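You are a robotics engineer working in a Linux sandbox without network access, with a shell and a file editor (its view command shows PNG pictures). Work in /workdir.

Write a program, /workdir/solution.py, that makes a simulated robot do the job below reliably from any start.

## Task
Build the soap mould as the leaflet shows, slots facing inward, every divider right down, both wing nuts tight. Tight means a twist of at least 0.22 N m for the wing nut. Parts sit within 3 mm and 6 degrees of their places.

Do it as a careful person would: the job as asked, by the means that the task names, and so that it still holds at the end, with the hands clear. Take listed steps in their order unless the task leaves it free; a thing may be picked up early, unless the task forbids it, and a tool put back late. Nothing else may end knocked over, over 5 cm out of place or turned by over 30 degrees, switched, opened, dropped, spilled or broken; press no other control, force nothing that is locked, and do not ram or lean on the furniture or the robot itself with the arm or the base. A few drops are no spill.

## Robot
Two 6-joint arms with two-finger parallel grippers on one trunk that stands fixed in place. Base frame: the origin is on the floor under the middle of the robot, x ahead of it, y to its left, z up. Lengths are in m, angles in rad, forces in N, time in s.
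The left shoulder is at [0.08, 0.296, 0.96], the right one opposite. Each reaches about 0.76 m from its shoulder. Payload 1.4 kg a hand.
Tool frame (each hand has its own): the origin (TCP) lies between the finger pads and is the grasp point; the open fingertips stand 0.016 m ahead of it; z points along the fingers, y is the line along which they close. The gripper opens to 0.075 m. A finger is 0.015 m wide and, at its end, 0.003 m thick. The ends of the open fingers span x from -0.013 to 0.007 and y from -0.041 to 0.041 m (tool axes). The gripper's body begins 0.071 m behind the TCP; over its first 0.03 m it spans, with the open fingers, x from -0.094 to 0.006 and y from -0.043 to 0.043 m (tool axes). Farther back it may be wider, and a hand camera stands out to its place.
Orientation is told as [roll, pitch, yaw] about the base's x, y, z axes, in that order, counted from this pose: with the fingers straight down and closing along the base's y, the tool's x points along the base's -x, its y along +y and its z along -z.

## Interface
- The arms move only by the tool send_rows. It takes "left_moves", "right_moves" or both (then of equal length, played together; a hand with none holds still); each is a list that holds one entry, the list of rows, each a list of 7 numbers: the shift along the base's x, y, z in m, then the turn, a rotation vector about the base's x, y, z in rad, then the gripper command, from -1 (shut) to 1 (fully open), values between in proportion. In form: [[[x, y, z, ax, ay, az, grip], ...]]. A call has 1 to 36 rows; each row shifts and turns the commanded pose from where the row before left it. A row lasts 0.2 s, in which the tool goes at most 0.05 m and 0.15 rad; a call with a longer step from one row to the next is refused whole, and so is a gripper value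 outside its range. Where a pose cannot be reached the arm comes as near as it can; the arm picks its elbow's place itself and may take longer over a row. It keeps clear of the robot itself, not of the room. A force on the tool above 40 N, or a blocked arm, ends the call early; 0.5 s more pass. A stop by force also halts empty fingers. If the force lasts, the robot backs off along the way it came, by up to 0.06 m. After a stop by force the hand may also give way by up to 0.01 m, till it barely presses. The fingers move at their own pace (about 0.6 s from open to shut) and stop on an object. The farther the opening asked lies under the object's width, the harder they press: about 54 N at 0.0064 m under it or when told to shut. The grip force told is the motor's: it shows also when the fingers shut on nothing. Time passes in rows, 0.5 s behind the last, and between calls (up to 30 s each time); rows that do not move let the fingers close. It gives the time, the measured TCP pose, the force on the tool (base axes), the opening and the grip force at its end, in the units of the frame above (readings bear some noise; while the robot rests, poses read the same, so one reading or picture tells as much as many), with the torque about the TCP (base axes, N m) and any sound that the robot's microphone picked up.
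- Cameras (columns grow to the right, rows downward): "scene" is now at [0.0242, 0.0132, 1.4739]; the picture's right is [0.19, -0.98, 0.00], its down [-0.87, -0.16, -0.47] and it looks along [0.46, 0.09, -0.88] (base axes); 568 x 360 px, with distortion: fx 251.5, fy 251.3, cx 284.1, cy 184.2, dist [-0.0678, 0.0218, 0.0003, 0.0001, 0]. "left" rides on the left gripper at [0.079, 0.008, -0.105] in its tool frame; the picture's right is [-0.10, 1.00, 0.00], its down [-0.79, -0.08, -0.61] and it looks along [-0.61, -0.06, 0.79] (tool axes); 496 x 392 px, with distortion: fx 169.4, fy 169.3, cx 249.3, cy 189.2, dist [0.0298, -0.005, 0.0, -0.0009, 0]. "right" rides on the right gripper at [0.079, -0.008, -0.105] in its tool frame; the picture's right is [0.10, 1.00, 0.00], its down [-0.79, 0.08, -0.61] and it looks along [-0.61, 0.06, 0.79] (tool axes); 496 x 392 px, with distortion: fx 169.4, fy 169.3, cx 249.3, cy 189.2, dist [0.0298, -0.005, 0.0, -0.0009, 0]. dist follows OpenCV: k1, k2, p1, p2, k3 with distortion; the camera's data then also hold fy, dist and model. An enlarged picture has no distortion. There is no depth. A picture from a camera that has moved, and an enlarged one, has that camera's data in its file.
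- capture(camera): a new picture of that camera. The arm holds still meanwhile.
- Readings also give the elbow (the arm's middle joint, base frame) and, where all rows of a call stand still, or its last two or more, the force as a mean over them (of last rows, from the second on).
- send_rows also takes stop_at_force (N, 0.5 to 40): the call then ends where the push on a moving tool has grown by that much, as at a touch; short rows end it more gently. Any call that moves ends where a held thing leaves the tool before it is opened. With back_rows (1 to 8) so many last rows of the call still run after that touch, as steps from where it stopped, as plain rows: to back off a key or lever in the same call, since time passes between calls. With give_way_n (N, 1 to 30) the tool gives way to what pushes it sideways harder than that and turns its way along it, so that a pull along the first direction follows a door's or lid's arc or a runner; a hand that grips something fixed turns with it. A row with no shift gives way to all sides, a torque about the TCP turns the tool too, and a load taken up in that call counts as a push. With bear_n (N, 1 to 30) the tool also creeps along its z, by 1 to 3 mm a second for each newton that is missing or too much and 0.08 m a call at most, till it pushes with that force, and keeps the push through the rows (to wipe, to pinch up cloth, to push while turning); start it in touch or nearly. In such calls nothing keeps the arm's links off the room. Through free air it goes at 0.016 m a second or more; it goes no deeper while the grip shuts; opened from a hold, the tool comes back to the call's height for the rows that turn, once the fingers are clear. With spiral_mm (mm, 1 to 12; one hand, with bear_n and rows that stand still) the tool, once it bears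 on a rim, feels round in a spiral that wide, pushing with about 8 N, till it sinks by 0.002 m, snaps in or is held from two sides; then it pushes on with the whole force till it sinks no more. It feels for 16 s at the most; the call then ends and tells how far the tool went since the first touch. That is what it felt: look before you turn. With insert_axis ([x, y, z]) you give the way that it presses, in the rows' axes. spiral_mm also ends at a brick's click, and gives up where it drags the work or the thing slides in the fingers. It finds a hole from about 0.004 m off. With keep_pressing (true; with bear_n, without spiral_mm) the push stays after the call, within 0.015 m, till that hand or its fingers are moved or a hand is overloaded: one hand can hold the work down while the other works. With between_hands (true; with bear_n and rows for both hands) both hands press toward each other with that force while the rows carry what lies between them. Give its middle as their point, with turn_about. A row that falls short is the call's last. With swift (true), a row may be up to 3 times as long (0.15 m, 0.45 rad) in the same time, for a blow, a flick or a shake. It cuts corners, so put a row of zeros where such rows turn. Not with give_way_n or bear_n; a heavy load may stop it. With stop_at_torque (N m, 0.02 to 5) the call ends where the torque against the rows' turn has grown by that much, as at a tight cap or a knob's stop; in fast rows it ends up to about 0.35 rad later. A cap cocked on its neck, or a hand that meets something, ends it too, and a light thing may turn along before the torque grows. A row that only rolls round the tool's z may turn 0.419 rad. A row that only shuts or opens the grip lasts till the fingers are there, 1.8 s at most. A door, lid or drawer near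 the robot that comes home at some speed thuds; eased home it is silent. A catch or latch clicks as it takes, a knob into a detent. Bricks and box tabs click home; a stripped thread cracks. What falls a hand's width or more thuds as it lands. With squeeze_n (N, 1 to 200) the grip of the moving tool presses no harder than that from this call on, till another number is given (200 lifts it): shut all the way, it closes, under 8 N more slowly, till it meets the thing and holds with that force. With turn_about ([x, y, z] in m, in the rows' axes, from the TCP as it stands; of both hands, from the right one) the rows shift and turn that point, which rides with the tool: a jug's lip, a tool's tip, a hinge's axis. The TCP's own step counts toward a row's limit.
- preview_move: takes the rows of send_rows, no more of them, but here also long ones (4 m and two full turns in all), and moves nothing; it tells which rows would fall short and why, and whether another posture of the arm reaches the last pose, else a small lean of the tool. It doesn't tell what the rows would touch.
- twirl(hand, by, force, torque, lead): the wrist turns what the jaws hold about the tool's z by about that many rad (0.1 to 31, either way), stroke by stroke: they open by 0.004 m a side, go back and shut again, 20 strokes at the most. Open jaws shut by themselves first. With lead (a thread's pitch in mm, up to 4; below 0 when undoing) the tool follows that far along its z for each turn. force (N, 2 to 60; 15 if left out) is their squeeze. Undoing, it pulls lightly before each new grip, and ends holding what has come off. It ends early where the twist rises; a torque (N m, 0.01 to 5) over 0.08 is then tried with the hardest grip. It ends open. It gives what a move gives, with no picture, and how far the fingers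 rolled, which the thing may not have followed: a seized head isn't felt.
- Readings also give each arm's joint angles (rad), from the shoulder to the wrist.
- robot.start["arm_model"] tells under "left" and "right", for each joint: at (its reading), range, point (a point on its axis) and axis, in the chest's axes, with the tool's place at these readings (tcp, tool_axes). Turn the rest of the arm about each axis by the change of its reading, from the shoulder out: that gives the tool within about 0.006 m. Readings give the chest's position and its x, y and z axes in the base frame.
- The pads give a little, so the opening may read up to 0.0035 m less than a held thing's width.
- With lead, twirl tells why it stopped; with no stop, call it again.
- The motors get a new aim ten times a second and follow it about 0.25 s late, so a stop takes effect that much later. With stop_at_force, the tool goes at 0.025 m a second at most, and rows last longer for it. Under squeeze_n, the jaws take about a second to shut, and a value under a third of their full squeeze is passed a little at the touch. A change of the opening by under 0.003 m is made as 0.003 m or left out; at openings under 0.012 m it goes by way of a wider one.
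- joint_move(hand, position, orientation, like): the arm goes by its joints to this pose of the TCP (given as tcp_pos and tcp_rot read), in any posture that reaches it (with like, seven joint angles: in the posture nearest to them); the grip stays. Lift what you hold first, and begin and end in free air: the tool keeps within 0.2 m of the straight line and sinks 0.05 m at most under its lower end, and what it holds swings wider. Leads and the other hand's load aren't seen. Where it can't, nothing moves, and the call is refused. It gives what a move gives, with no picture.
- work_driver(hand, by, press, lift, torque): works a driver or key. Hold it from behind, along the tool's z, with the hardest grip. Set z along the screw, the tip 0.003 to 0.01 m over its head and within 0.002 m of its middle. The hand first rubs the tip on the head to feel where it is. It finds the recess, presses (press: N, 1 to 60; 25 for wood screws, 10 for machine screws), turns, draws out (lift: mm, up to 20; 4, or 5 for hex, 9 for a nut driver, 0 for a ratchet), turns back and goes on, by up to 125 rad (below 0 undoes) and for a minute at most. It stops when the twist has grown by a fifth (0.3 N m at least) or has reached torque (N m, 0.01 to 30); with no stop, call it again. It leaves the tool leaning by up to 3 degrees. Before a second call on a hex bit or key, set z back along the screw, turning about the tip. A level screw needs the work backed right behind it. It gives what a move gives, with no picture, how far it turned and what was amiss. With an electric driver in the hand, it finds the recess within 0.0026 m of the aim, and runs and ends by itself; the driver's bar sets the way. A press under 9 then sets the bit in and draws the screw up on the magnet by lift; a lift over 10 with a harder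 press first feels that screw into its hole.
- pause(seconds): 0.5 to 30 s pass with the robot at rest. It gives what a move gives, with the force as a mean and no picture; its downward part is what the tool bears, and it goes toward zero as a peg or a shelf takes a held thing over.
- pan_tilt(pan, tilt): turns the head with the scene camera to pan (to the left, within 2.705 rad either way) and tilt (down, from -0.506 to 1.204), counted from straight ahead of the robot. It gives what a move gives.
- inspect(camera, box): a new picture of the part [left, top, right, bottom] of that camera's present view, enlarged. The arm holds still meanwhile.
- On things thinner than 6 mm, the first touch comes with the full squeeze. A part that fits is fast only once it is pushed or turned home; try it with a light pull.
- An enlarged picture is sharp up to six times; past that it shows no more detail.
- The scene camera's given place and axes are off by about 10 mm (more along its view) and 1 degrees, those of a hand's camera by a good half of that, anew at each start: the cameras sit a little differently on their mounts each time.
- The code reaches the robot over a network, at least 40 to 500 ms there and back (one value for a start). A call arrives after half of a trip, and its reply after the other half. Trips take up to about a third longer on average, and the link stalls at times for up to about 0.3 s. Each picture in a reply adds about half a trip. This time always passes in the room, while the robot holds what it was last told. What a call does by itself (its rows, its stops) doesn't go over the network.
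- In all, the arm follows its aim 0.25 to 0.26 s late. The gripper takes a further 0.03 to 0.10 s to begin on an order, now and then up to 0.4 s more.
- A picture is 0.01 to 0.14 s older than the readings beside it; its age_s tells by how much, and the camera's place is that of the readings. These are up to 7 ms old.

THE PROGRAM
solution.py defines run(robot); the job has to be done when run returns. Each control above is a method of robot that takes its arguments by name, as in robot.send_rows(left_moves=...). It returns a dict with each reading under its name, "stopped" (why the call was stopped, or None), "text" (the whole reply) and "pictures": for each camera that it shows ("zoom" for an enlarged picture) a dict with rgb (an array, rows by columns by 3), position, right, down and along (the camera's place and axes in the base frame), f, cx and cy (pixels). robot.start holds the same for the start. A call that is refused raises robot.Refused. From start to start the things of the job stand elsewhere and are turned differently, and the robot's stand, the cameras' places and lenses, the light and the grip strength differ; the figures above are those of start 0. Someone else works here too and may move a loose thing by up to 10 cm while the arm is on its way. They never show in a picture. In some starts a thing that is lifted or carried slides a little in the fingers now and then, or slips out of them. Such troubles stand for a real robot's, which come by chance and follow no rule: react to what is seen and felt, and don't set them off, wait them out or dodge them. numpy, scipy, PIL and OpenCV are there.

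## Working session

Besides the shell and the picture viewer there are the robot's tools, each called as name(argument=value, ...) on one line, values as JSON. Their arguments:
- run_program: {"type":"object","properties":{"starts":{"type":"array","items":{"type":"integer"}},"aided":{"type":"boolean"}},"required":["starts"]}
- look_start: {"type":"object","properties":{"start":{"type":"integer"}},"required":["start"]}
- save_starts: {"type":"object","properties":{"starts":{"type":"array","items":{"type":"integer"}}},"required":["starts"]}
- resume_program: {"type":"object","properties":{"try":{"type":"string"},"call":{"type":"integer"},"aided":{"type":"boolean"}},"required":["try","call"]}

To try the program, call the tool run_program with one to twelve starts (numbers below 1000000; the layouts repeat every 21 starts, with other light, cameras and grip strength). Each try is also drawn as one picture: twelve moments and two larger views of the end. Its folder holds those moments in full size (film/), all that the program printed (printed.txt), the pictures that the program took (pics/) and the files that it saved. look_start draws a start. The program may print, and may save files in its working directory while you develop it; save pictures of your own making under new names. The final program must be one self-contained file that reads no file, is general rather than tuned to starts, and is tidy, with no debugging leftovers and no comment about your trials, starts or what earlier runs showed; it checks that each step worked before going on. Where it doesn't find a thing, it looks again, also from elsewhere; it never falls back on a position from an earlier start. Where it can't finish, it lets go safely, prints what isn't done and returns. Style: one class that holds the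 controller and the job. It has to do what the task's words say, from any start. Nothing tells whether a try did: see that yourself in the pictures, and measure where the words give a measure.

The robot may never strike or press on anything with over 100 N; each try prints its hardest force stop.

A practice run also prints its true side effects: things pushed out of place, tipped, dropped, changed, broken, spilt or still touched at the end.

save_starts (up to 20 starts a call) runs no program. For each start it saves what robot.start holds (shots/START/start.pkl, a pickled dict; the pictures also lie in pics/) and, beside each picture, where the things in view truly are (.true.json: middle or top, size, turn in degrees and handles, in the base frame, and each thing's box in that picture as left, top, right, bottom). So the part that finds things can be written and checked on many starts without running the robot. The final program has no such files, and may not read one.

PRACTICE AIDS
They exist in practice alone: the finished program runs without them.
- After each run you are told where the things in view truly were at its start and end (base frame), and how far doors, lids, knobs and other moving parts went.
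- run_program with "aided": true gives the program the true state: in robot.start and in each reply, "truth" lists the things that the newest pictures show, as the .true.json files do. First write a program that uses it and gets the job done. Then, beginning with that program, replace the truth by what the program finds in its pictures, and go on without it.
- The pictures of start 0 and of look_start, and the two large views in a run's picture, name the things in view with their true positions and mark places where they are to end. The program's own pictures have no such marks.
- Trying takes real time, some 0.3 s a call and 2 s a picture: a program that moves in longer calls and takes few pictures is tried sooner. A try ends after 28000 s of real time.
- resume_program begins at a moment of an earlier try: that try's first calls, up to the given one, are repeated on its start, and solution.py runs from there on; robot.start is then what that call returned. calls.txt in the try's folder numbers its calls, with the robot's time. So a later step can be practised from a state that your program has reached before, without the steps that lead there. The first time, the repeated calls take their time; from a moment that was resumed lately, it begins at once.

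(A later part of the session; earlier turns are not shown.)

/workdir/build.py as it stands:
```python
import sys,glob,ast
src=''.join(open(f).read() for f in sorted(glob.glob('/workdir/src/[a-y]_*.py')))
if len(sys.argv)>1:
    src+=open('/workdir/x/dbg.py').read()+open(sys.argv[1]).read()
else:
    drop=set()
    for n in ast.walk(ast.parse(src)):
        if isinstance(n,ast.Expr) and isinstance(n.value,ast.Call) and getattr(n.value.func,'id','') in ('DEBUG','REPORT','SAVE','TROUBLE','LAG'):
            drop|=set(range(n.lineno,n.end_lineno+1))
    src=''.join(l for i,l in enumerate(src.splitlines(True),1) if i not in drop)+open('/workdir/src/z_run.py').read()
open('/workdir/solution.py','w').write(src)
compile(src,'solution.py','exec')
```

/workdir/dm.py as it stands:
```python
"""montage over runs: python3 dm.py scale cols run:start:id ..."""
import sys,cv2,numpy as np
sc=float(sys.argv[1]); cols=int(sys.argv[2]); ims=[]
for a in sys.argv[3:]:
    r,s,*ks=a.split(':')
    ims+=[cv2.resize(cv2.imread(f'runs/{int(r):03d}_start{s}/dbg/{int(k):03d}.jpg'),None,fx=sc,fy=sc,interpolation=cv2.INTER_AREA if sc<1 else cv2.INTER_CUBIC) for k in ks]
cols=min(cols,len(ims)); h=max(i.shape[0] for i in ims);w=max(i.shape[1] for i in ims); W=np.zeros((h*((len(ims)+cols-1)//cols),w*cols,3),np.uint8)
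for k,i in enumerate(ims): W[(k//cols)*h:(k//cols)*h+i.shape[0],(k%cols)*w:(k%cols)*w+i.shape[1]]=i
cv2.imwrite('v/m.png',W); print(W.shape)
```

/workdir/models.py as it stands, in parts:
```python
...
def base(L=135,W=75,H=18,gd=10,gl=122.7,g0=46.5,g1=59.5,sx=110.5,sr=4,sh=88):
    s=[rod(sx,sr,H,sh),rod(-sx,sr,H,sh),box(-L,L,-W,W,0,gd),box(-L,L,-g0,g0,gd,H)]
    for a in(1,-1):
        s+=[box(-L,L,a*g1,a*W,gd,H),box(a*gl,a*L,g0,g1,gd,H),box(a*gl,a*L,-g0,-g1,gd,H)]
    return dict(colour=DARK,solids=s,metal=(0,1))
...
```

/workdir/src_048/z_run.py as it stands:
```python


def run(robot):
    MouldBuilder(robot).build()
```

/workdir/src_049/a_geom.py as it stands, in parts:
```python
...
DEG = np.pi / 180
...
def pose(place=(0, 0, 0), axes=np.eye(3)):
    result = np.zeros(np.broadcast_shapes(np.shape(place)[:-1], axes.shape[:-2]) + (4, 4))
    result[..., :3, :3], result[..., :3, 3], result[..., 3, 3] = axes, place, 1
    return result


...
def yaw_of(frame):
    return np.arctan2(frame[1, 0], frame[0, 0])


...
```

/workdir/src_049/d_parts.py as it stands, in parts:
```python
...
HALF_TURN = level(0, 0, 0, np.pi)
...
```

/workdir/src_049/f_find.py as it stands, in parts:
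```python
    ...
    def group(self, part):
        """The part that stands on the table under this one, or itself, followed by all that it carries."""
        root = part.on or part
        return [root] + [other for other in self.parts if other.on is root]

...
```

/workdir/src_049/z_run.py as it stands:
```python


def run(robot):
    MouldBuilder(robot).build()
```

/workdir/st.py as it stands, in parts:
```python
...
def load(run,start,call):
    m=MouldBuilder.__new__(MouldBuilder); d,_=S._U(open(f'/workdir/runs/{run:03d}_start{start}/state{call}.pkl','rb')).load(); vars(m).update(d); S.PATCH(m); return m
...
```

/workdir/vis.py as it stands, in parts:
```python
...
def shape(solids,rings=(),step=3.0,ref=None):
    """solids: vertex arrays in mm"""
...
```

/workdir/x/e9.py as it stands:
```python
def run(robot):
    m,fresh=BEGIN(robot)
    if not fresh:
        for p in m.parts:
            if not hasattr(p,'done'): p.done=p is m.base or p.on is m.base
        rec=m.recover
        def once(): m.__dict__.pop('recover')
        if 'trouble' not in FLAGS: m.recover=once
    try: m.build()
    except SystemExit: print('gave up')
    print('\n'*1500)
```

```bash
cd /workdir && cp solution.py final_049.py && python3 build.py x/e9.py && awk '/saved stock call 439/,/saved trouble call 451/' runs/049_start2/printed.txt | cut -c1-220; echo ------; awk '/saved stock call 423/,/saved trouble call 445/' runs/049_start3/printed.txt | cut -c1-220; echo -----; awk '/saved trouble call 524/,/saved short end call 654/' runs/049_start3/printed.txt | cut -c1-220
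```

```text
== saved stock call 439 t 734.4
plan cross divider [5.76 5.76 0.88] right slop [-0. -0.  0.] tip [31.59 13.69 18.  ] tilt [-20, 52] to [500. 100. 970.] 150
  scores [111. 111. 110. -10. -13. -14. -29.]
#118 choose r CROSS z2.3 0.85/187 shift [-8.7 -9.9  0.3] fix [ 0.9  0.2 -0.2]
#119 look r CROSS z3.3 0.95/190 shift [ 0.4  0.9 -0.2] fix [-0.2  0.2 -0.2]
  approach miss [ 1.1 -1.1 -2.4  0.4  0.7 -0.3] [1.2 1.5 5.9]
  width 0.035 0.036000000000000004
#120 load r CROSS z3.0 0.85/99 shift [0. 0. 0.] fix [0. 0. 0.] held [ 0.3 -0.6 -0.3  0.8 -0.6 -0.3]
Setback: the cross divider cannot be handed over.
  in Runti build > work > wrapped > fit_in > fetch > hold_out call 451 t 756.9
== saved trouble call 451 t 756.9
------
== saved stock call 423 t 657.2
plan short end [6.4  6.4  0.67] left slop [ 0. -0.  0.] tip [32.24 11.58 20.  ] tilt [-10, 56] to [500. 100. 970.] 60
  scores [145. 144. 144.  27.  17.  14.   8.]
#109 choose l END z2.2 1.00/221 shift [-15.4  -4.4  -0.4] fix [ 0.7 -0.   0. ]
#110 look l END z3.2 1.00/231 shift [0.9 0.7 0.1] fix [ 0.7 -0.2  0.1]
  approach miss [-1.2  0.1 -1.9  0.1 -0.3 -0.1] [ 0.3 -0.1  3.9]
  width 0.0389 0.04
#111 load l END z2.9 0.76/171 shift [0. 0. 0.] fix [0. 0. 0.] held [-1.4 -0.5  0.1 -0.2  0.7 -0.2]
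Setback: the short end cannot be handed over.
  in Runti build > work > wrapped > fit_in > fetch > hold_out call 434 t 677.2
== saved trouble call 434 t 677.2
#112 load l END z2.9 0.90/194 shift [0. 0. 0.] fix [0. 0. 0.] held [-0.  -0.1  0.  -0.2 -0.   0.2]
  put [ 0.3 -6.7  1.2 -0.1  0.1 -0.1] [-4.5 -0.3  0.1]
#113 look l END z3.4 0.48/110 shift [-4.1  0.6 -0.2] fix [ 8.4  0.1 -0.3]
Setback: the short end did not stay as it was set down.
  in Runti build > work > recover > free_hands > lay_down > put_down call 445 t 700.3
== saved trouble call 445 t 700.3
-----
== saved trouble call 524 t 823.4
TRUTH short mould end [0.395, 0.255, 0.745] -95.0 tilt 90
located base [0.47] [358.23   2.34 740.  ] 90
  scores [590.]
#135 choose l BASE z1.7 1.00/403 0.96/220 0.99/410 shift [-0.3 -3.7  0.1] fix [-1.9 -0.1  0.2]
  scores [581.]
#136 choose l BASE z1.8 1.00/400 0.96/218 0.99/407 shift [-0.   0.1  0. ] fix [-0. -0. -0.]
  lead inf
located divider block [0.39] [ 539.02 -250.11  740.  ] -62
  scores [509. 165.]
#137 choose r BLOCK z2.5 0.77/129 1.00/210 0.98/187 0.97/186 0.99/189 shift [-0.4  0.8  0.1] fix [ 1.7  0.2 -0.1]
  scores [519. 519. 171. 171.]
#138 choose r BLOCK z2.8 0.85/134 1.00/212 0.98/187 0.97/186 0.98/193 shift [ 0.1  0.1 -0. ] fix [0.1 0.1 0. ]
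  lead inf
located clamp bar [0.75 0.5  0.64] [448. 446. 740.] 91
  scores [168. 106.   1.]
#139 choose l BAR z3.2 0.98/256 shift [ 4.6  4.1 -1. ] fix [-1.5 -0.1  0.3]
  scores [168. 112. 105. 102.  95.  91.  79.  78.]
#140 choose l BAR z2.6 0.98/255 shift [-0.1 -0.   0. ] fix [-0.  -0.   0.2]
  lead inf
located clamp bar [0.65 0.52 0.56] [540. 446. 740.] 79
  scores [165. 117.  -0.]
#141 choose l BAR z3.2 0.96/252 shift [ 5.2  1.9 -0. ] fix [-0.4 -0.2  0.1]
  scores [167. 123. 108. 108. 104.  99.  86.  83.]
#142 choose l BAR z2.6 0.97/253 shift [ 0.  -0.1  0. ] fix [ 0.1 -0.1  0. ]
  lead inf
located short end [0.41 0.59 0.61] [405.98 267.2  745.  ] 88
  scores [145. 145.  86.  86.  26.   0.]
#143 choose l END z3.4 1.00/286 shift [ 4.2  0.3 -0.6] fix [-1.4 -0.  -0.1]
  scores [154. 154. 154. 154.  82.  82.  82.  82.]
#144 choose l END z2.8 1.00/285 shift [-0.2 -0.   0. ] fix [-0.2 -0.1 -0.1]
  lead inf
located short end [0.6  0.45 0.42] [612. 304. 740.] -61
  scores [122.  86.  31.  31.  12.  12.]
#145 choose l END z3.8 1.00/206 shift [6.2 2.3 2.9] fix [-0.5 -0.6  0.8]
  scores [139. 139. 104. 104.  66.  66.  66.  66.]
#146 choose l END z2.9 1.00/206 shift [-0.1 -0.1  0.1] fix [-0.3 -0.2  0.3]
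  lead 35.827660428568805
located wing nut [0.54 0.36 0.48] [ 350.43 -306.7   747.57] -119
  scores [ 80.  79.  26.  -9. -14. -15. -17. -22.]
#147 choose r NUT z4.3 0.87/168 shift [  1.    1.3 -17.6] fix [-0.8 -0.   0. ]
  scores [ 69.  68. -36. -39.]
#148 choose r NUT z6.0 0.74/159 shift [-0.3  0.1 -0.1] fix [-0.5  0.   0. ]
  lead inf
located wing nut [0.43 0.42 0.25] [ 357.66 -209.51  747.57] -170
  scores [ 35.  35.  34.  34.  -7.  -7. -13. -13.]
#149 choose r NUT z4.6 0.52/109 shift [-1.3  0.7 24.6] fix [-1.3 -0.1 -0. ]
  scores [33. 33. 33. 33.]
#150 choose r NUT z6.0 0.43/105 shift [-0.2  0.   0.3] fix [-0.1 -0.  -0.1]
  lead inf
== saved stock call 581 t 902.1
plan short end [4.93 4.93 1.43] left slop [0. 0. 0.] tip [26.94  9.22 20.  ] tilt [38, -41] to [440.   0. 920.] -30
  scores [109. 109. 108.  29.  23.  21.  12.]
#151 choose l END z1.4 1.00/164 shift [ 0.5 12.2  0. ] fix [ 0.  -0.3 -0.1]
#152 look l END z2.0 0.99/190 shift [-0.1  0.2  0. ] fix [ 1.9 -0.2 -0.2]
  approach miss [-0.3 -0.6 -0.3  0.5 -0.2  0.2] [-0.2  0.3  2.8]
  width 0.0389 0.04
#153 load l END z2.4 0.94/173 shift [0. 0. 0.] fix [0. 0. 0.] held [-0.2 -3.2  0.7  0.3  0.7  0.1]
plan short end [  inf 12.51  4.97] right slop [0. 0. 0.] tip [-3.76  0.   40.58] tilt [-10, -10] to [ 420. -330.  740.] -90
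#154 load l END z2.3 0.93/151 shift [0. 0. 0.] fix [0. 0. 0.] held [ 0.1 -0.1 -0.1  0.   0.1  0.1]
  scores [79. 71. 47. 44. 41. 24. 18.]
#155 choose r END z2.0 0.93/124 shift [ 7.4 -0.3  0.4] fix [-0.2  0.   0.1]
#156 look r END z3.0 0.85/172 shift [ 0.1  0.5 -0. ] fix [-0.1 -0.  -0. ]
  approach miss [-1.   0.2 -0.1 -0.3 -0.1 -0. ] [-0.3 -0.4 -1. ]
  width 0.0092 0.01
#157 load r END z2.7 0.66/74 shift [0. 0. 0.] fix [0. 0. 0.] held [ 0.4  0.1  0.1 -0.4  0.   0.1]
#158 load r END z2.7 0.74/83 shift [0. 0. 0.] fix [0. 0. 0.] held [-0.1 -0.1 -0.4  0.1  0.1  0.2]
  put [ 1.1  2.  -1.4  0.3 -0.5  0.1] [-0.1 -0.1  1.6]
#159 look r END z3.3 1.00/140 shift [-0.7 -0.   0.2] fix [-0.5  0.  -0.2]
plan short end [4.61 4.61 0.4 ] right slop [-0. -0.  0.] tip [21.  0. 41.] tilt [0, 0] to [357.69 -93.32 762.  ] 0
  scores [88. 61. 50. 40. 39. 32. 31.]
#160 choose r END z1.8 0.97/151 shift [-1.9  1.1 -0.2] fix [ 1.3  0.  -0.1]
#161 look r END z2.7 0.99/175 shift [0.3 0.1 0.1] fix [ 1.3  0.1 -0.2]
  approach miss [ 0.8 -0.8 -0.4  0.1 -0.2  0.1] [0.7 0.1 1.2]
  width 0.0089 0.01
#162 load r END z2.5 0.92/87 shift [0. 0. 0.] fix [0. 0. 0.] held [-1.  -0.5 -0.3  0.7 -0.   0.6]
#163 load r END z2.4 0.71/76 shift [0. 0. 0.] fix [0. 0. 0.] held [ 0.2  0.1 -0.6 -0.4 -0.3 -0.3]
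#164 look r BASE z1.7 0.99/509 0.97/184 0.99/330 0.90/92 shift [-2.1  3.7  0.2] fix [-0.2 -0.1 -0.1] held [-0.1 -0.1  0.1  0.1  0.   0.3]
  watch [175 175 175 173 173 174 174 174 173 166 166 140 140 140 139] [0.32 0.2  0.95]
#165 side l END z2.6 0.99/285 0.99/214 1.00/274 0.98/224 shift [0. 0. 0.] fix [0. 0. 0.]
   change [ 0.  -0.4  0.4 -0.8 -0.1  0. ]
   facing 36.67591835281786
#166 look r BASE z6.0 1.00/188 0.80/73 1.00/213 0.81/148 shift [-0.3  0.2 -0.1] fix [-0.4 -0.   0.1] held [ 0.1  0.3 -0.2  0.3  0.  -0.2]
  from [-0.  -0.2 40.9  0.1 -0.  -0.2]
#167 side l END z2.8 0.99/184 0.97/193 1.00/252 0.93/224 shift [0. 0. 0.] fix [0. 0. 0.]
   change [-1.3 -0.5  1.3 -0.9  0.1  0. ]
   facing 35.465117828403294
  at [-1.1 -0.4 40.  -0.5  0.1  0.1] [-3.2 -1.5  3.6]
#168 look r BASE z6.0 0.95/212 0.95/82 1.00/210 0.89/90 shift [ 0.9 -0.4 -0.2] fix [-0.2 -0.   0.1] held [ 0.3 -0.3 -0.1  0.2  0.  -0.1]
  from [ 0.7  0.1 41.8  0.2 -0.1 -0.1]
#169 side l END z2.9 0.99/205 0.99/199 1.00/249 0.95/214 shift [0. 0. 0.] fix [0. 0. 0.]
   change [ 0.9 -0.7 -0.1 -1.  -0.1  0. ]
   facing 35.92523412094752
  at [ 0.3 -0.3 31.2 -1.  -0.1  0.2] [ 4.1  2.3 -0.6]
#170 side l END z2.9 0.98/142 1.00/192 1.00/228 0.64/154 shift [0. 0. 0.] fix [0. 0. 0.]
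   change [-0.7 -0.3  0.8 -0.5 -0.1  0. ]
   facing 37.41445257820399
  at [-1.4 -0.1  0.2 -0.7 -0.  -0.2] [-0.4 -0.6  2.4]
#171 side l END z2.9 0.98/144 0.99/191 1.00/234 0.83/159 shift [0. 0. 0.] fix [0. 0. 0.]
   change [-1.4 -0.  -0.7 -0.3  0.4  0.1]
  at [-1.4 -0.  -0.7 -0.3  0.4  0.1] [-2.  -0.4 -2.9]
== saved short end call 654 t 1041.6
```

```bash
cd /workdir && awk '/saved short end call 654/,/saved long divider/' runs/049_start3/printed.txt | cut -c1-200; ls runs/049_start3; grep -n "short mould end" runs/049_start3/*.txt | tail -8 | cut -c1-250
```

```text
== saved short end call 654 t 1041.6
plan short end [8.07 8.07 4.36] left slop [ 7.  1. 10.] tip [-21.   0.  41.] tilt [0, 0] to [356.57  94.22 762.  ] 180
  scores [116. 113.  70.  56.  56.  51.  41.]
#172 choose l END z1.7 0.96/178 shift [ 0.5 -0.5 -0.1] fix [-1.1 -0.2  0.2]
#173 look l END z2.4 1.00/181 shift [-1.7  0.5  0.1] fix [ 1.4 -0.1 -0. ]
  approach miss [-0.1  0.4 -0.1 -0.2  0.1  0.1] [-1.3  0.3  0.6]
  width 0.0089 0.01
#174 load l END z2.1 1.00/83 shift [0. 0. 0.] fix [0. 0. 0.] held [ 0.7 -0.2  0.4 -0.2  0.2 -0.4]
#175 load l END z2.1 0.67/72 shift [0. 0. 0.] fix [0. 0. 0.] held [ 0.6  0.1  0.3 -0.1 -0.5 -0.1]
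#176 look l BASE z1.5 0.99/278 0.98/191 1.00/265 0.90/153 0.79/76 shift [ 2.2 -2.7 -0.3] fix [-1.3  0.   0.1] held [-0.2 -0.1 -0.1  0.  -0.   0.2]
  watch [175 175 175 173 173 173 176 176 176 175 142 142 142 142 139] [ 0.25 -0.17  0.95]
#177 side r END z2.4 0.94/253 0.96/144 0.98/219 0.00/0 0.97/222 shift [0. 0. 0.] fix [0. 0. 0.]
   change [-0.3 -0.4  0.  -0.6  0.8 -0. ]
   facing 22.391762213028827
#178 look l BASE z6.1 0.93/158 1.00/87 0.98/196 0.00/0 0.97/110 shift [0.8 0.9 0.2] fix [ 0.3 -0.1  0.1] held [-0.1  0.1 -0.1 -0.  -0.1  0.1]
  from [ 0.4 -0.  41.2 -0.  -0.   0.1]
#179 side r END z2.3 0.97/237 0.95/136 0.98/178 0.00/0 0.97/199 shift [0. 0. 0.] fix [0. 0. 0.]
   change [ 0.1 -0.4  0.5 -0.5  0.3 -0. ]
   facing 29.254962991708652
  at [ 0.1 -0.7 31.6 -0.6  0.2 -0.1] [ 1.2  0.6 -0.5]
#180 side r END z2.3 0.95/206 0.96/141 1.00/145 0.00/0 0.86/135 shift [0. 0. 0.] fix [0. 0. 0.]
   change [ 0.3 -0.4  1.2 -0.5 -0.  -0. ]
   facing 13.577721079417266
  at [ 0.9  0.3  0.3 -0.5 -0.2 -0.1] [-1.7  1.3  2.5]
#181 side r END z2.3 0.95/209 0.98/144 1.00/170 0.00/0 0.89/149 shift [0. 0. 0.] fix [0. 0. 0.]
   change [ 0.8 -0.1 -0.6 -0.2 -0.3  0. ]
  at [ 0.8 -0.1 -0.6 -0.2 -0.3  0. ] [-0.5  1.2 -3.3]
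== saved short end call 685 t 1097.7
plan long divider [2.8  2.8  1.73] right slop [-0.  0.  0.] tip [-26.53   0.    36.38] tilt [20, 20] to [359.4   0.4 762. ] 90
#182 look r SPINE z2.1 0.79/110 0.98/201 0.63/167 0.89/192 0.89/165 shift [ 1.7 -1.  -0. ] fix [ 0.7  0.2 -0. ]
#183 look r SPINE z2.2 0.78/105 0.98/178 0.78/115 0.91/189 0.97/64 shift [0.2 0.2 0. ] fix [0.9 0.1 0. ]
  approach miss [ 0.3  0.4 -0.8 -0.  -0.1 -0.1] [ 4.7  0.6 -0.2]
  width 0.003 0.004
#184 load r SPINE z2.2 0.95/88 shift [0. 0. 0.] fix [0. 0. 0.] held [ 1.7 -0.2 -0.2 -0.3 -1.2  0.5]
#185 load r SPINE z2.2 0.95/88 shift [0. 0. 0.] fix [0. 0. 0.] held [-0.3  0.1  0.4 -0.1  0.1  0. ]
#186 look r BASE z1.5 0.00/100 1.00/228 1.00/258 0.95/116 1.00/43 0.92/87 shift [0.4 3.1 0.2] fix [ 0.  -0.   0.1] held [-0.  -0.1  0.  -0.   0.   0. ]
  watch [195 139 139 139 139 144 144 113 118  86 102  94  96  96  47] [0.15 0.21 0.95]
#187 side l SPINE z2.2 0.67/466 0.97/217 0.83/221 0.71/141 1.00/103 0.87/200 shift [0. 0. 0.] fix [0. 0. 0.]
   change [-1.7 -0.1  0.9 -0.1  1.3  0.1]
#188 look r BASE z6.0 0.00/115 0.93/195 1.00/229 0.91/163 1.00/23 0.92/104 shift [ 0.5 -0.4 -0.2] fix [-0.1 -0.  -0. ] held [ 0.3  0.  -0.   0.3 -0.  -0.1]
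  from [ 0.4  0.6 41.1  0.1 -0.1 -0.1]
#189 side l SPINE z2.3 0.64/465 0.96/216 0.97/105 0.76/97 1.00/110 0.87/207 shift [0. 0. 0.] fix [0. 0. 0.]
   change [-0.7 -0.1  0.1 -0.5  0.2 -0. ]
  at [-0.8 -1.2 39.8 -1.   0.2 -0.2] [-1.2 -0.5  4.1]
#190 look r BASE z6.0 0.00/117 0.93/200 1.00/235 0.94/165 1.00/25 0.92/103 shift [ 0.4 -0.   0. ] fix [-0.  -0.   0.1] held [ 0.8  0.   0.   0.5  0.  -0.1]
  from [-0.4  0.2 42.2 -0.3  0.1  0. ]
#191 side l SPINE z2.3 0.62/455 0.96/216 0.97/103 0.67/105 1.00/108 0.90/212 shift [0. 0. 0.] fix [0. 0. 0.]
   change [-1.  -0.4  0.2 -0.5 -0.1  0.1]
  at [-0.  -2.1 40.4 -1.4 -0.  -0. ] [-0.6  0.   3.9]
#192 look r BASE z6.0 0.00/118 0.90/188 1.00/234 0.93/164 1.00/25 0.92/106 shift [-0.6  0.5  0.1] fix [0.1 0.1 0. ] held [ 0.5  0.4  0.   0.5 -0.  -0. ]
  from [-0.1  0.7 41.4 -0.  -0.   0.1]
#193 side l SPINE z2.3 0.65/418 0.97/220 0.97/130 0.73/72 1.00/108 0.92/200 shift [0. 0. 0.] fix [0. 0. 0.]
   change [-0.3 -0.4 -0.6 -0.6  0.   0.1]
  at [-0.1 -0.1 31.  -0.7  0.1  0.3] [-2.1 -1.9 -0.2]
#194 side l SPINE z2.3 0.64/417 0.95/217 0.97/213 0.80/87 1.00/96 0.77/120 shift [0. 0. 0.] fix [0. 0. 0.]
   change [-0.1 -0.   0.2 -0.1 -0.2  0. ]
  at [-0.5 -1.  -0.1 -0.3 -0.1 -0.2] [0.  1.5 4.4]
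#195 side l SPINE z2.3 0.64/419 0.95/216 0.88/286 0.62/111 1.00/92 0.84/155 shift [0. 0. 0.] fix [0. 0. 0.]
   change [ 0.3 -0.1  0.1 -0.1 -0.1  0.1]
  at [ 0.3 -0.1  0.1 -0.1 -0.1  0.1] [ 1.5  0.6 -1.5]
== saved long divider call 732 t 1179.8
calls.txt
dbg
film
film.png
pics
printed.txt
solution.py
state230.pkl
state261.pkl
state269.pkl
state330.pkl
state360.pkl
state370.pkl
state423.pkl
state434.pkl
state445.pkl
state502.pkl
state513.pkl
state524.pkl
state581.pkl
state654.pkl
state685.pkl
state732.pkl
state742.pkl
state98.pkl
runs/049_start3/printed.txt:260:TRUTH short mould end [0.49, 0.28, 0.745] -166.0 tilt 90
runs/049_start3/printed.txt:326:TRUTH short mould end [0.393, 0.229, 0.745] -152.0 tilt 90
runs/049_start3/printed.txt:392:TRUTH short mould end [0.395, 0.255, 0.745] -95.0 tilt 90
```

```bash
cd /workdir && python3 dm.py 1 3 49:3:165:171:177:181:186:195
```

```text
(776, 1488, 3)
```

View /workdir/v/m.png

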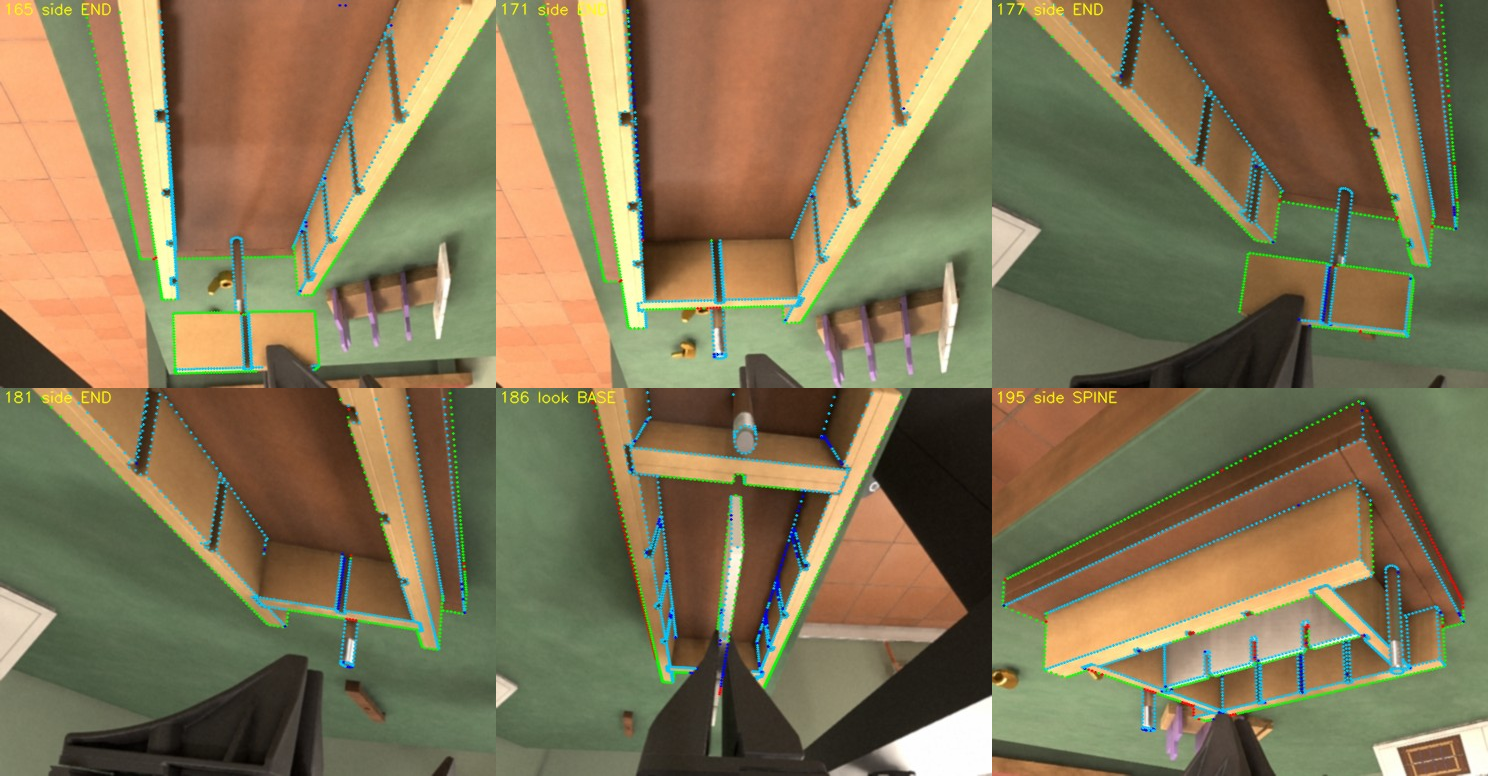

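```bash
cd /workdir && export OMP_NUM_THREADS=1 && cat > t23.py <<'E'
from st import *
import re
for call in (423,502,581,654,685,732):
    m=load(49,3,call)
    print(call,'base',m.base.pose[:3,3]*1e3,yaw_of(m.base.pose)/DEG,[a.fix[2,3]*1e3 for a in m.arms])
    for p in m.group(m.base)[1:]:
        rel=inv(m.base.pose)@p.pose
        seats=p.shape.seats+[s@HALF_TURN for s in p.shape.seats]
        print('   ',p.shape.name,min((dev(inv(s)@rel) for s in seats),key=norm))
E
python3 t23.py; python3 dm.py 1.5 2 49:3:186:187; sed -n '/^def fit/,$p' src/c_vision.py
```

```text
423 base [356.98  -0.54 740.  ] 89.81273394257377 [np.float64(0.0), np.float64(-2.3237834855910404)]
    long side [-0.5  0.8  0.1  0.2 -0.1 -0.1]
    long side [-0.2 -0.6 -1.   0.1  0.1 -0.1]
502 base [357.61  -1.54 740.  ] 89.77941396668555 [np.float64(0.0), np.float64(-2.878531402953068)]
    long side [-0.5  1.   0.2  0.4 -0.1 -0.2]
    long side [-0.2 -0.8 -1.   0.   0.2 -0.1]
581 base [357.9   -1.32 740.  ] 89.86756490977005 [np.float64(0.0), np.float64(-2.6260948830665507)]
    long side [-0.5  1.1  0.1  0.5 -0.1 -0.2]
    long side [-0.2 -0.8 -1.1  0.1  0.2 -0.1]
654 base [356.4    2.22 740.  ] 89.89098505586865 [np.float64(-3.6172837041881047), np.float64(-0.4169194318089403)]
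    long side [-0.1  1.3  0.4  0.7 -0.2  0. ]
    long side [-0.5 -0.8 -1.5  0.2  0.  -0. ]
    short end [ 0.  0.  0.  0. -0. -0.]
685 base [359.4   0.4 740. ] 89.77861465043934 [np.float64(-0.09524409365091208), np.float64(0.9240876157299536)]
    long side [ 0.2  0.8  0.2  0.8 -0.2 -0.1]
    long side [-0.1 -0.7 -1.4  0.3  0.1 -0.1]
    short end [-1.2  0.2 -0.4 -0.7  0.   0.1]
    short end [ 0. -0.  0. -0.  0.  0.]
732 base [359.96   3.61 740.  ] 89.94581335525518 [np.float64(-10.380825367606095), np.float64(0.8669932935541217)]
    long divider [-0. -0. -0.  0. -0.  0.]
    long side [-0.2  0.1 -0.1  1.1 -0.3  0. ]
    long side [ 0.9 -0.2 -1.   0.2 -0.1 -0.1]
    short end [-1.5 -0.  -0.4 -1.1  0.  -0.2]
    short end [ 0.8  0.2 -0.4 -0.4 -0.  -0. ]
(582, 1488, 3)
def fit(views, camera, doubt, bodies, covers=(), reaches=(12, 8, 6, 4, 3, 2, 2)):
    """Closes in by the outlines and, if that leaves many edges out, by all edges. The better result counts."""
    results = []
    for close in (4, np.inf):
        copies = [Record(**vars(body)) for body in bodies]
        results.append(close_in(views, camera, doubt, copies, covers, reaches, close))
        if results[0].tally[2] > 0.85 * results[0].tally[3]:
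            break
    best = max(results, key=lambda result: result.tally[4])
    for body, fitted in zip(bodies, best.bodies):
        vars(body).update(vars(fitted))
    return best


def made_out(bodies):
    """Whether some fitted bodies, taken together, are really in the pictures."""
    support, edges = np.sum([(body.support, body.edges) for body in bodies], 0)
    outlined = sum((body.match - (0.35 if body.shape.colour == GOLD else 0.55)) * body.outline for body in bodies) > 0
    return support >= 25 and (outlined or support > 0.58 * edges)


def silhouette(view, shape, frame, shrink=1):
    """Mask of the pixels that a shape covers, in the picture reduced by a factor."""
    mask = np.zeros(-(-view.size[::-1] // shrink), np.uint8)
    for corners in shape.solids:
        points = apply(frame, corners)
        if points[:, 2].min() > 0.01:
            pixels = (project(view, points) / shrink).clip(-5000, 5000)
            cv2.fillConvexPoly(mask, cv2.convexHull((8 * pixels).round().astype(np.int32)), 1, shift=3)
    return mask
```

View /workdir/v/m.png

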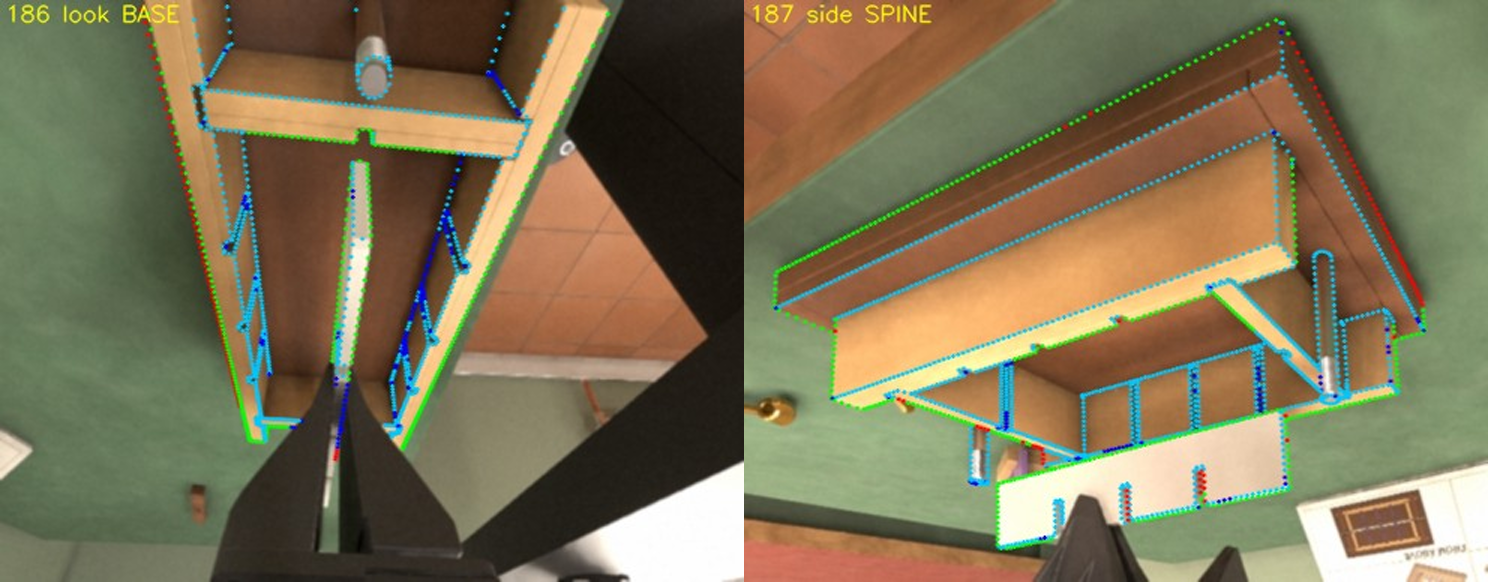

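```bash
cd /workdir && f=runs/049_start11/printed.txt; awk '/saved stock call 355/,/saved trouble call 382/' $f | cut -c1-180; echo; awk '/saved short end call 503/,/saved trouble call 536/' $f | cut -c1-180; echo;  awk '/saved stock call 590/,/saved trouble call 625/' $f | cut -c1-180; grep -n "IN_THE_AIR" -A3 src/e_core.py | head -12
```

```text
== saved stock call 355 t 670.1
plan short end [8.79 8.79 2.17] left slop [ 0. -0.  0.] tip [-37.79  11.93  20.  ] tilt [10, 0] to [ 500. -100.  970.] 0
  scores [ 44.  43.  43.  37.  18.  16. -10.]
#89 choose l END z2.6 0.66/126 shift [-2.   0.8  0.3] fix [-2.5 -0.1  0. ]
#90 look l END z4.4 0.65/117 shift [0.4 0.8 0.1] fix [-0.3 -0.1  0. ]
  approach miss [ 0.7 -0.9  1.9  0.   0.1 -0.2] [ 0.5 -0.1  0.1]
  width 0.0397 0.04
#91 load l END z4.1 0.48/84 shift [0. 0. 0.] fix [0. 0. 0.] held [ 0.4 -0.7  0.7  0.  -0.7  0.2]
plan short end [  inf 12.87  2.73] right slop [0. 0. 0.] tip [18.94  0.   38.22] tilt [38, 38] to [ 510. -450.  740.] -90
plan short end [  inf 12.05  2.53] right slop [ 0. -0.  0.] tip [20.87  0.   39.36] tilt [30, 30] to [ 510. -390.  740.] -90
plan short end [ inf 11.8  2.3] right slop [ 0. -0.  0.] tip [20.87  0.   39.36] tilt [30, 30] to [ 510. -390.  740.] -90
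plan short end [  inf 12.78  2.63] right slop [-0.  0. -0.] tip [18.94  0.   38.22] tilt [38, 38] to [ 510. -450.  740.] -90
plan short end [  inf 14.12  3.76] right slop [0. 0. 0.] tip [10.94  0.   38.22] tilt [38, 38] to [ 510. -450.  740.] -90
#92 load l END z4.1 0.52/79 shift [0. 0. 0.] fix [0. 0. 0.] held [-0.  -0.5  0.8  0.6 -0.7  0.3]
  scores [14. 13. 12.  7.  5. -1. -7.]
#93 choose r END z1.9 0.50/67 shift [4.3 1.4 3.6] fix [-0. -0.  0.]
Setback: the short end is no longer in its place.
  in Runti build > work > wrapped > fit_in > fetch > pick > approach call 371 t 710.1
== saved trouble call 371 t 710.1
#94 load l END z4.1 0.50/87 shift [0. 0. 0.] fix [0. 0. 0.] held [ 0.1 -0.4  0.6  0.4 -0.6  0.1]
  put [-0.3 -6.2  1.6 -0.1  0.  -0.2] [ 0.3  0.4 -0.7]
#95 look l END z4.1 0.19/61 shift [ 0.1 -7.2  1.3] fix [6.1 0.4 0. ]
Setback: the short end did not stay as it was set down.
  in Runti build > work > recover > free_hands > lay_down > put_down call 382 t 735.0
== saved trouble call 382 t 735.0

== saved short end call 503 t 959.6
plan short end [6.55 6.55 0.82] left slop [-0.  0.  0.] tip [ 32.24 -11.58  20.  ] tilt [-10, 56] to [500. 100. 970.] -150
  scores [111. 111.  47.  36.  34.  24.  22.]
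#131 choose l END z2.4 1.00/160 shift [ 6.3 -1.3 -0.2] fix [-0.3  0.   0.1]
#132 look l END z3.6 1.00/170 shift [ 2.6 -0.6  0.1] fix [ 0.1 -0.   0.2]
  approach miss [-0.8  0.4 -2.2 -0.2 -0.1 -0.1] [ 0.1 -0.4  2.3]
  width 0.039 0.04
#133 load l END z3.3 0.90/133 shift [0. 0. 0.] fix [0. 0. 0.] held [-0.3  0.9  0.3 -0.1  0.4 -0.2]
plan short end [  inf 20.1   7.83] right slop [ 0.  0. -0.] tip [46.87  0.   38.36] tilt [-30, -30] to [ 540. -390.  740.] -120
plan short end [  inf 19.92  7.67] right slop [ 0.  0. -0.] tip [46.87  0.   38.36] tilt [-30, -30] to [ 540. -390.  740.] -120
plan short end [  inf 19.12  7.04] right slop [ 0.  0. -0.] tip [46.87  0.   38.36] tilt [-30, -30] to [ 540. -390.  740.] -120
plan short end [  inf 20.47  8.16] right slop [ 0.  0. -0.] tip [46.87  0.   38.36] tilt [-30, -30] to [ 540. -390.  740.] -120
#134 load l END z3.4 0.95/140 shift [0. 0. 0.] fix [0. 0. 0.] held [-0.3  0.   0.  -0.1 -0.  -0.3]
  scores [60. 60. 39. 28. 28. 22. 15.]
#135 choose r END z2.0 0.94/95 shift [-3.2 -6.3  0.1] fix [ 0.6  0.1 -0. ]
#136 look r END z2.9 0.97/138 shift [ 0.8 -0.2 -0. ] fix [0.2 0.  0. ]
  approach miss [ 5.1  0.3 -3.3 -0.2  1.2 -0.2] [-2.4 -0.8  1.9]
Setback: the jaws did not get round the short end.
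  in Runti build > work > wrapped > fit_in > fetch > pick > approach call 524 t 1019.9
== saved trouble call 524 t 1019.9
#137 load l END z3.4 0.97/143 shift [0. 0. 0.] fix [0. 0. 0.] held [ 0.1  0.3 -0.   0.  -0.1  0.5]
  put [ 0.   6.3 -1.2 -0.3 -0.   0.1] [-0.1 -0.7  0.7]
#138 look l END z3.8 0.23/41 shift [1.8 3.9 0.9] fix [ 1.6 -0.1  0. ]
Setback: the short end did not stay as it was set down.
  in Runti build > work > recover > free_hands > lay_down > put_down call 536 t 1050.0
== saved trouble call 536 t 1050.0

== saved stock call 590 t 1140.7
plan short end [5.03 5.03 0.94] left slop [ 0.  0. -0.] tip [27.13 -9.36 20.  ] tilt [-30, 47] to [500. 100. 970.] -120
  scores [95. 94. 40. 38. 26. 24. 12.]
#153 choose l END z2.3 1.00/140 shift [-2.   8.1 -0.2] fix [-0.2 -0.1 -0. ]
#154 look l END z3.2 0.97/115 shift [0.5 1.6 0.1] fix [ 1.3 -0.1  0. ]
  approach miss [ 1.9 -0.7 -2.   0.2  0.9 -0.4] [-3.3  1.2  3.8]
  width 0.0391 0.04
#155 load l END z2.9 0.46/35 shift [0. 0. 0.] fix [0. 0. 0.] held [ 0.2  0.6  0.3 -0.5  0.9  0.8]
plan short end [  inf 18.73  6.33] right slop [ 0.  0. -0.] tip [46.87  0.   38.36] tilt [-30, -30] to [ 540. -390.  740.] -120
plan short end [  inf 21.75  9.55] right slop [ 0.  0. -0.] tip [46.87  0.   38.36] tilt [-30, -30] to [ 540. -390.  740.] -120
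plan short end [  inf 19.1   6.67] right slop [ 0.  0. -0.] tip [46.87  0.   38.36] tilt [-30, -30] to [ 540. -390.  740.] -120
plan short end [  inf 18.55  6.18] right slop [ 0.  0. -0.] tip [46.87  0.   38.36] tilt [-30, -30] to [ 540. -390.  740.] -120
plan short end [  inf 17.57  5.33] right slop [ 0.  0. -0.] tip [46.87  0.   38.36] tilt [-30, -30] to [ 540. -390.  740.] -120
#156 load l END z2.9 0.45/39 shift [0. 0. 0.] fix [0. 0. 0.] held [ 0.2 -0.2  0.   0.2  0.7 -0. ]
  scores [43. 41. 39. 29. 21.  4. -3.]
#157 choose r END z2.0 0.88/83 shift [-0.5 -6.2  0.2] fix [ 0.6  0.1 -0. ]
#158 look r END z2.9 0.88/81 shift [0.5 0.1 0. ] fix [ 0.1 -0.   0. ]
  approach miss [ 4.2  1.2 -2.6 -0.3  1.  -0.1] [ 1.5 -1.1  2.7]
  width 0.0 0.01
Setback: the jaws did not shut on the short end.
  in Runti build > work > wrapped > fit_in > fetch > pick call 613 t 1199.9
== saved trouble call 613 t 1199.9
#159 load l END z2.9 0.67/49 shift [0. 0. 0.] fix [0. 0. 0.] held [ 0.2  0.5  0.8 -0.6  1.   0.9]
  put [-0.3  5.4 -0.8 -0.  -0.1 -0. ] [-1.4 -0.1 -0.5]
#160 look l END z3.6 0.47/66 shift [-0.8 -0.8 -0. ] fix [ 0.  0. -0.]
Setback: the short end did not stay as it was set down.
  in Runti build > work > recover > free_hands > lay_down > put_down call 625 t 1229.6
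== saved trouble call 625 t 1229.6
24:IN_THE_AIR = np.array([level(*values) @ pose(axes=turn([0, slope * DEG, 0])) for slope, *values in
25-                       product((0, 57), (0.38, 0.44, 0.5), (-0.1, 0, 0.1), (0.92, 0.97), np.arange(12) * 30 * DEG)])
26-ASIDE = 0.69
27-
```

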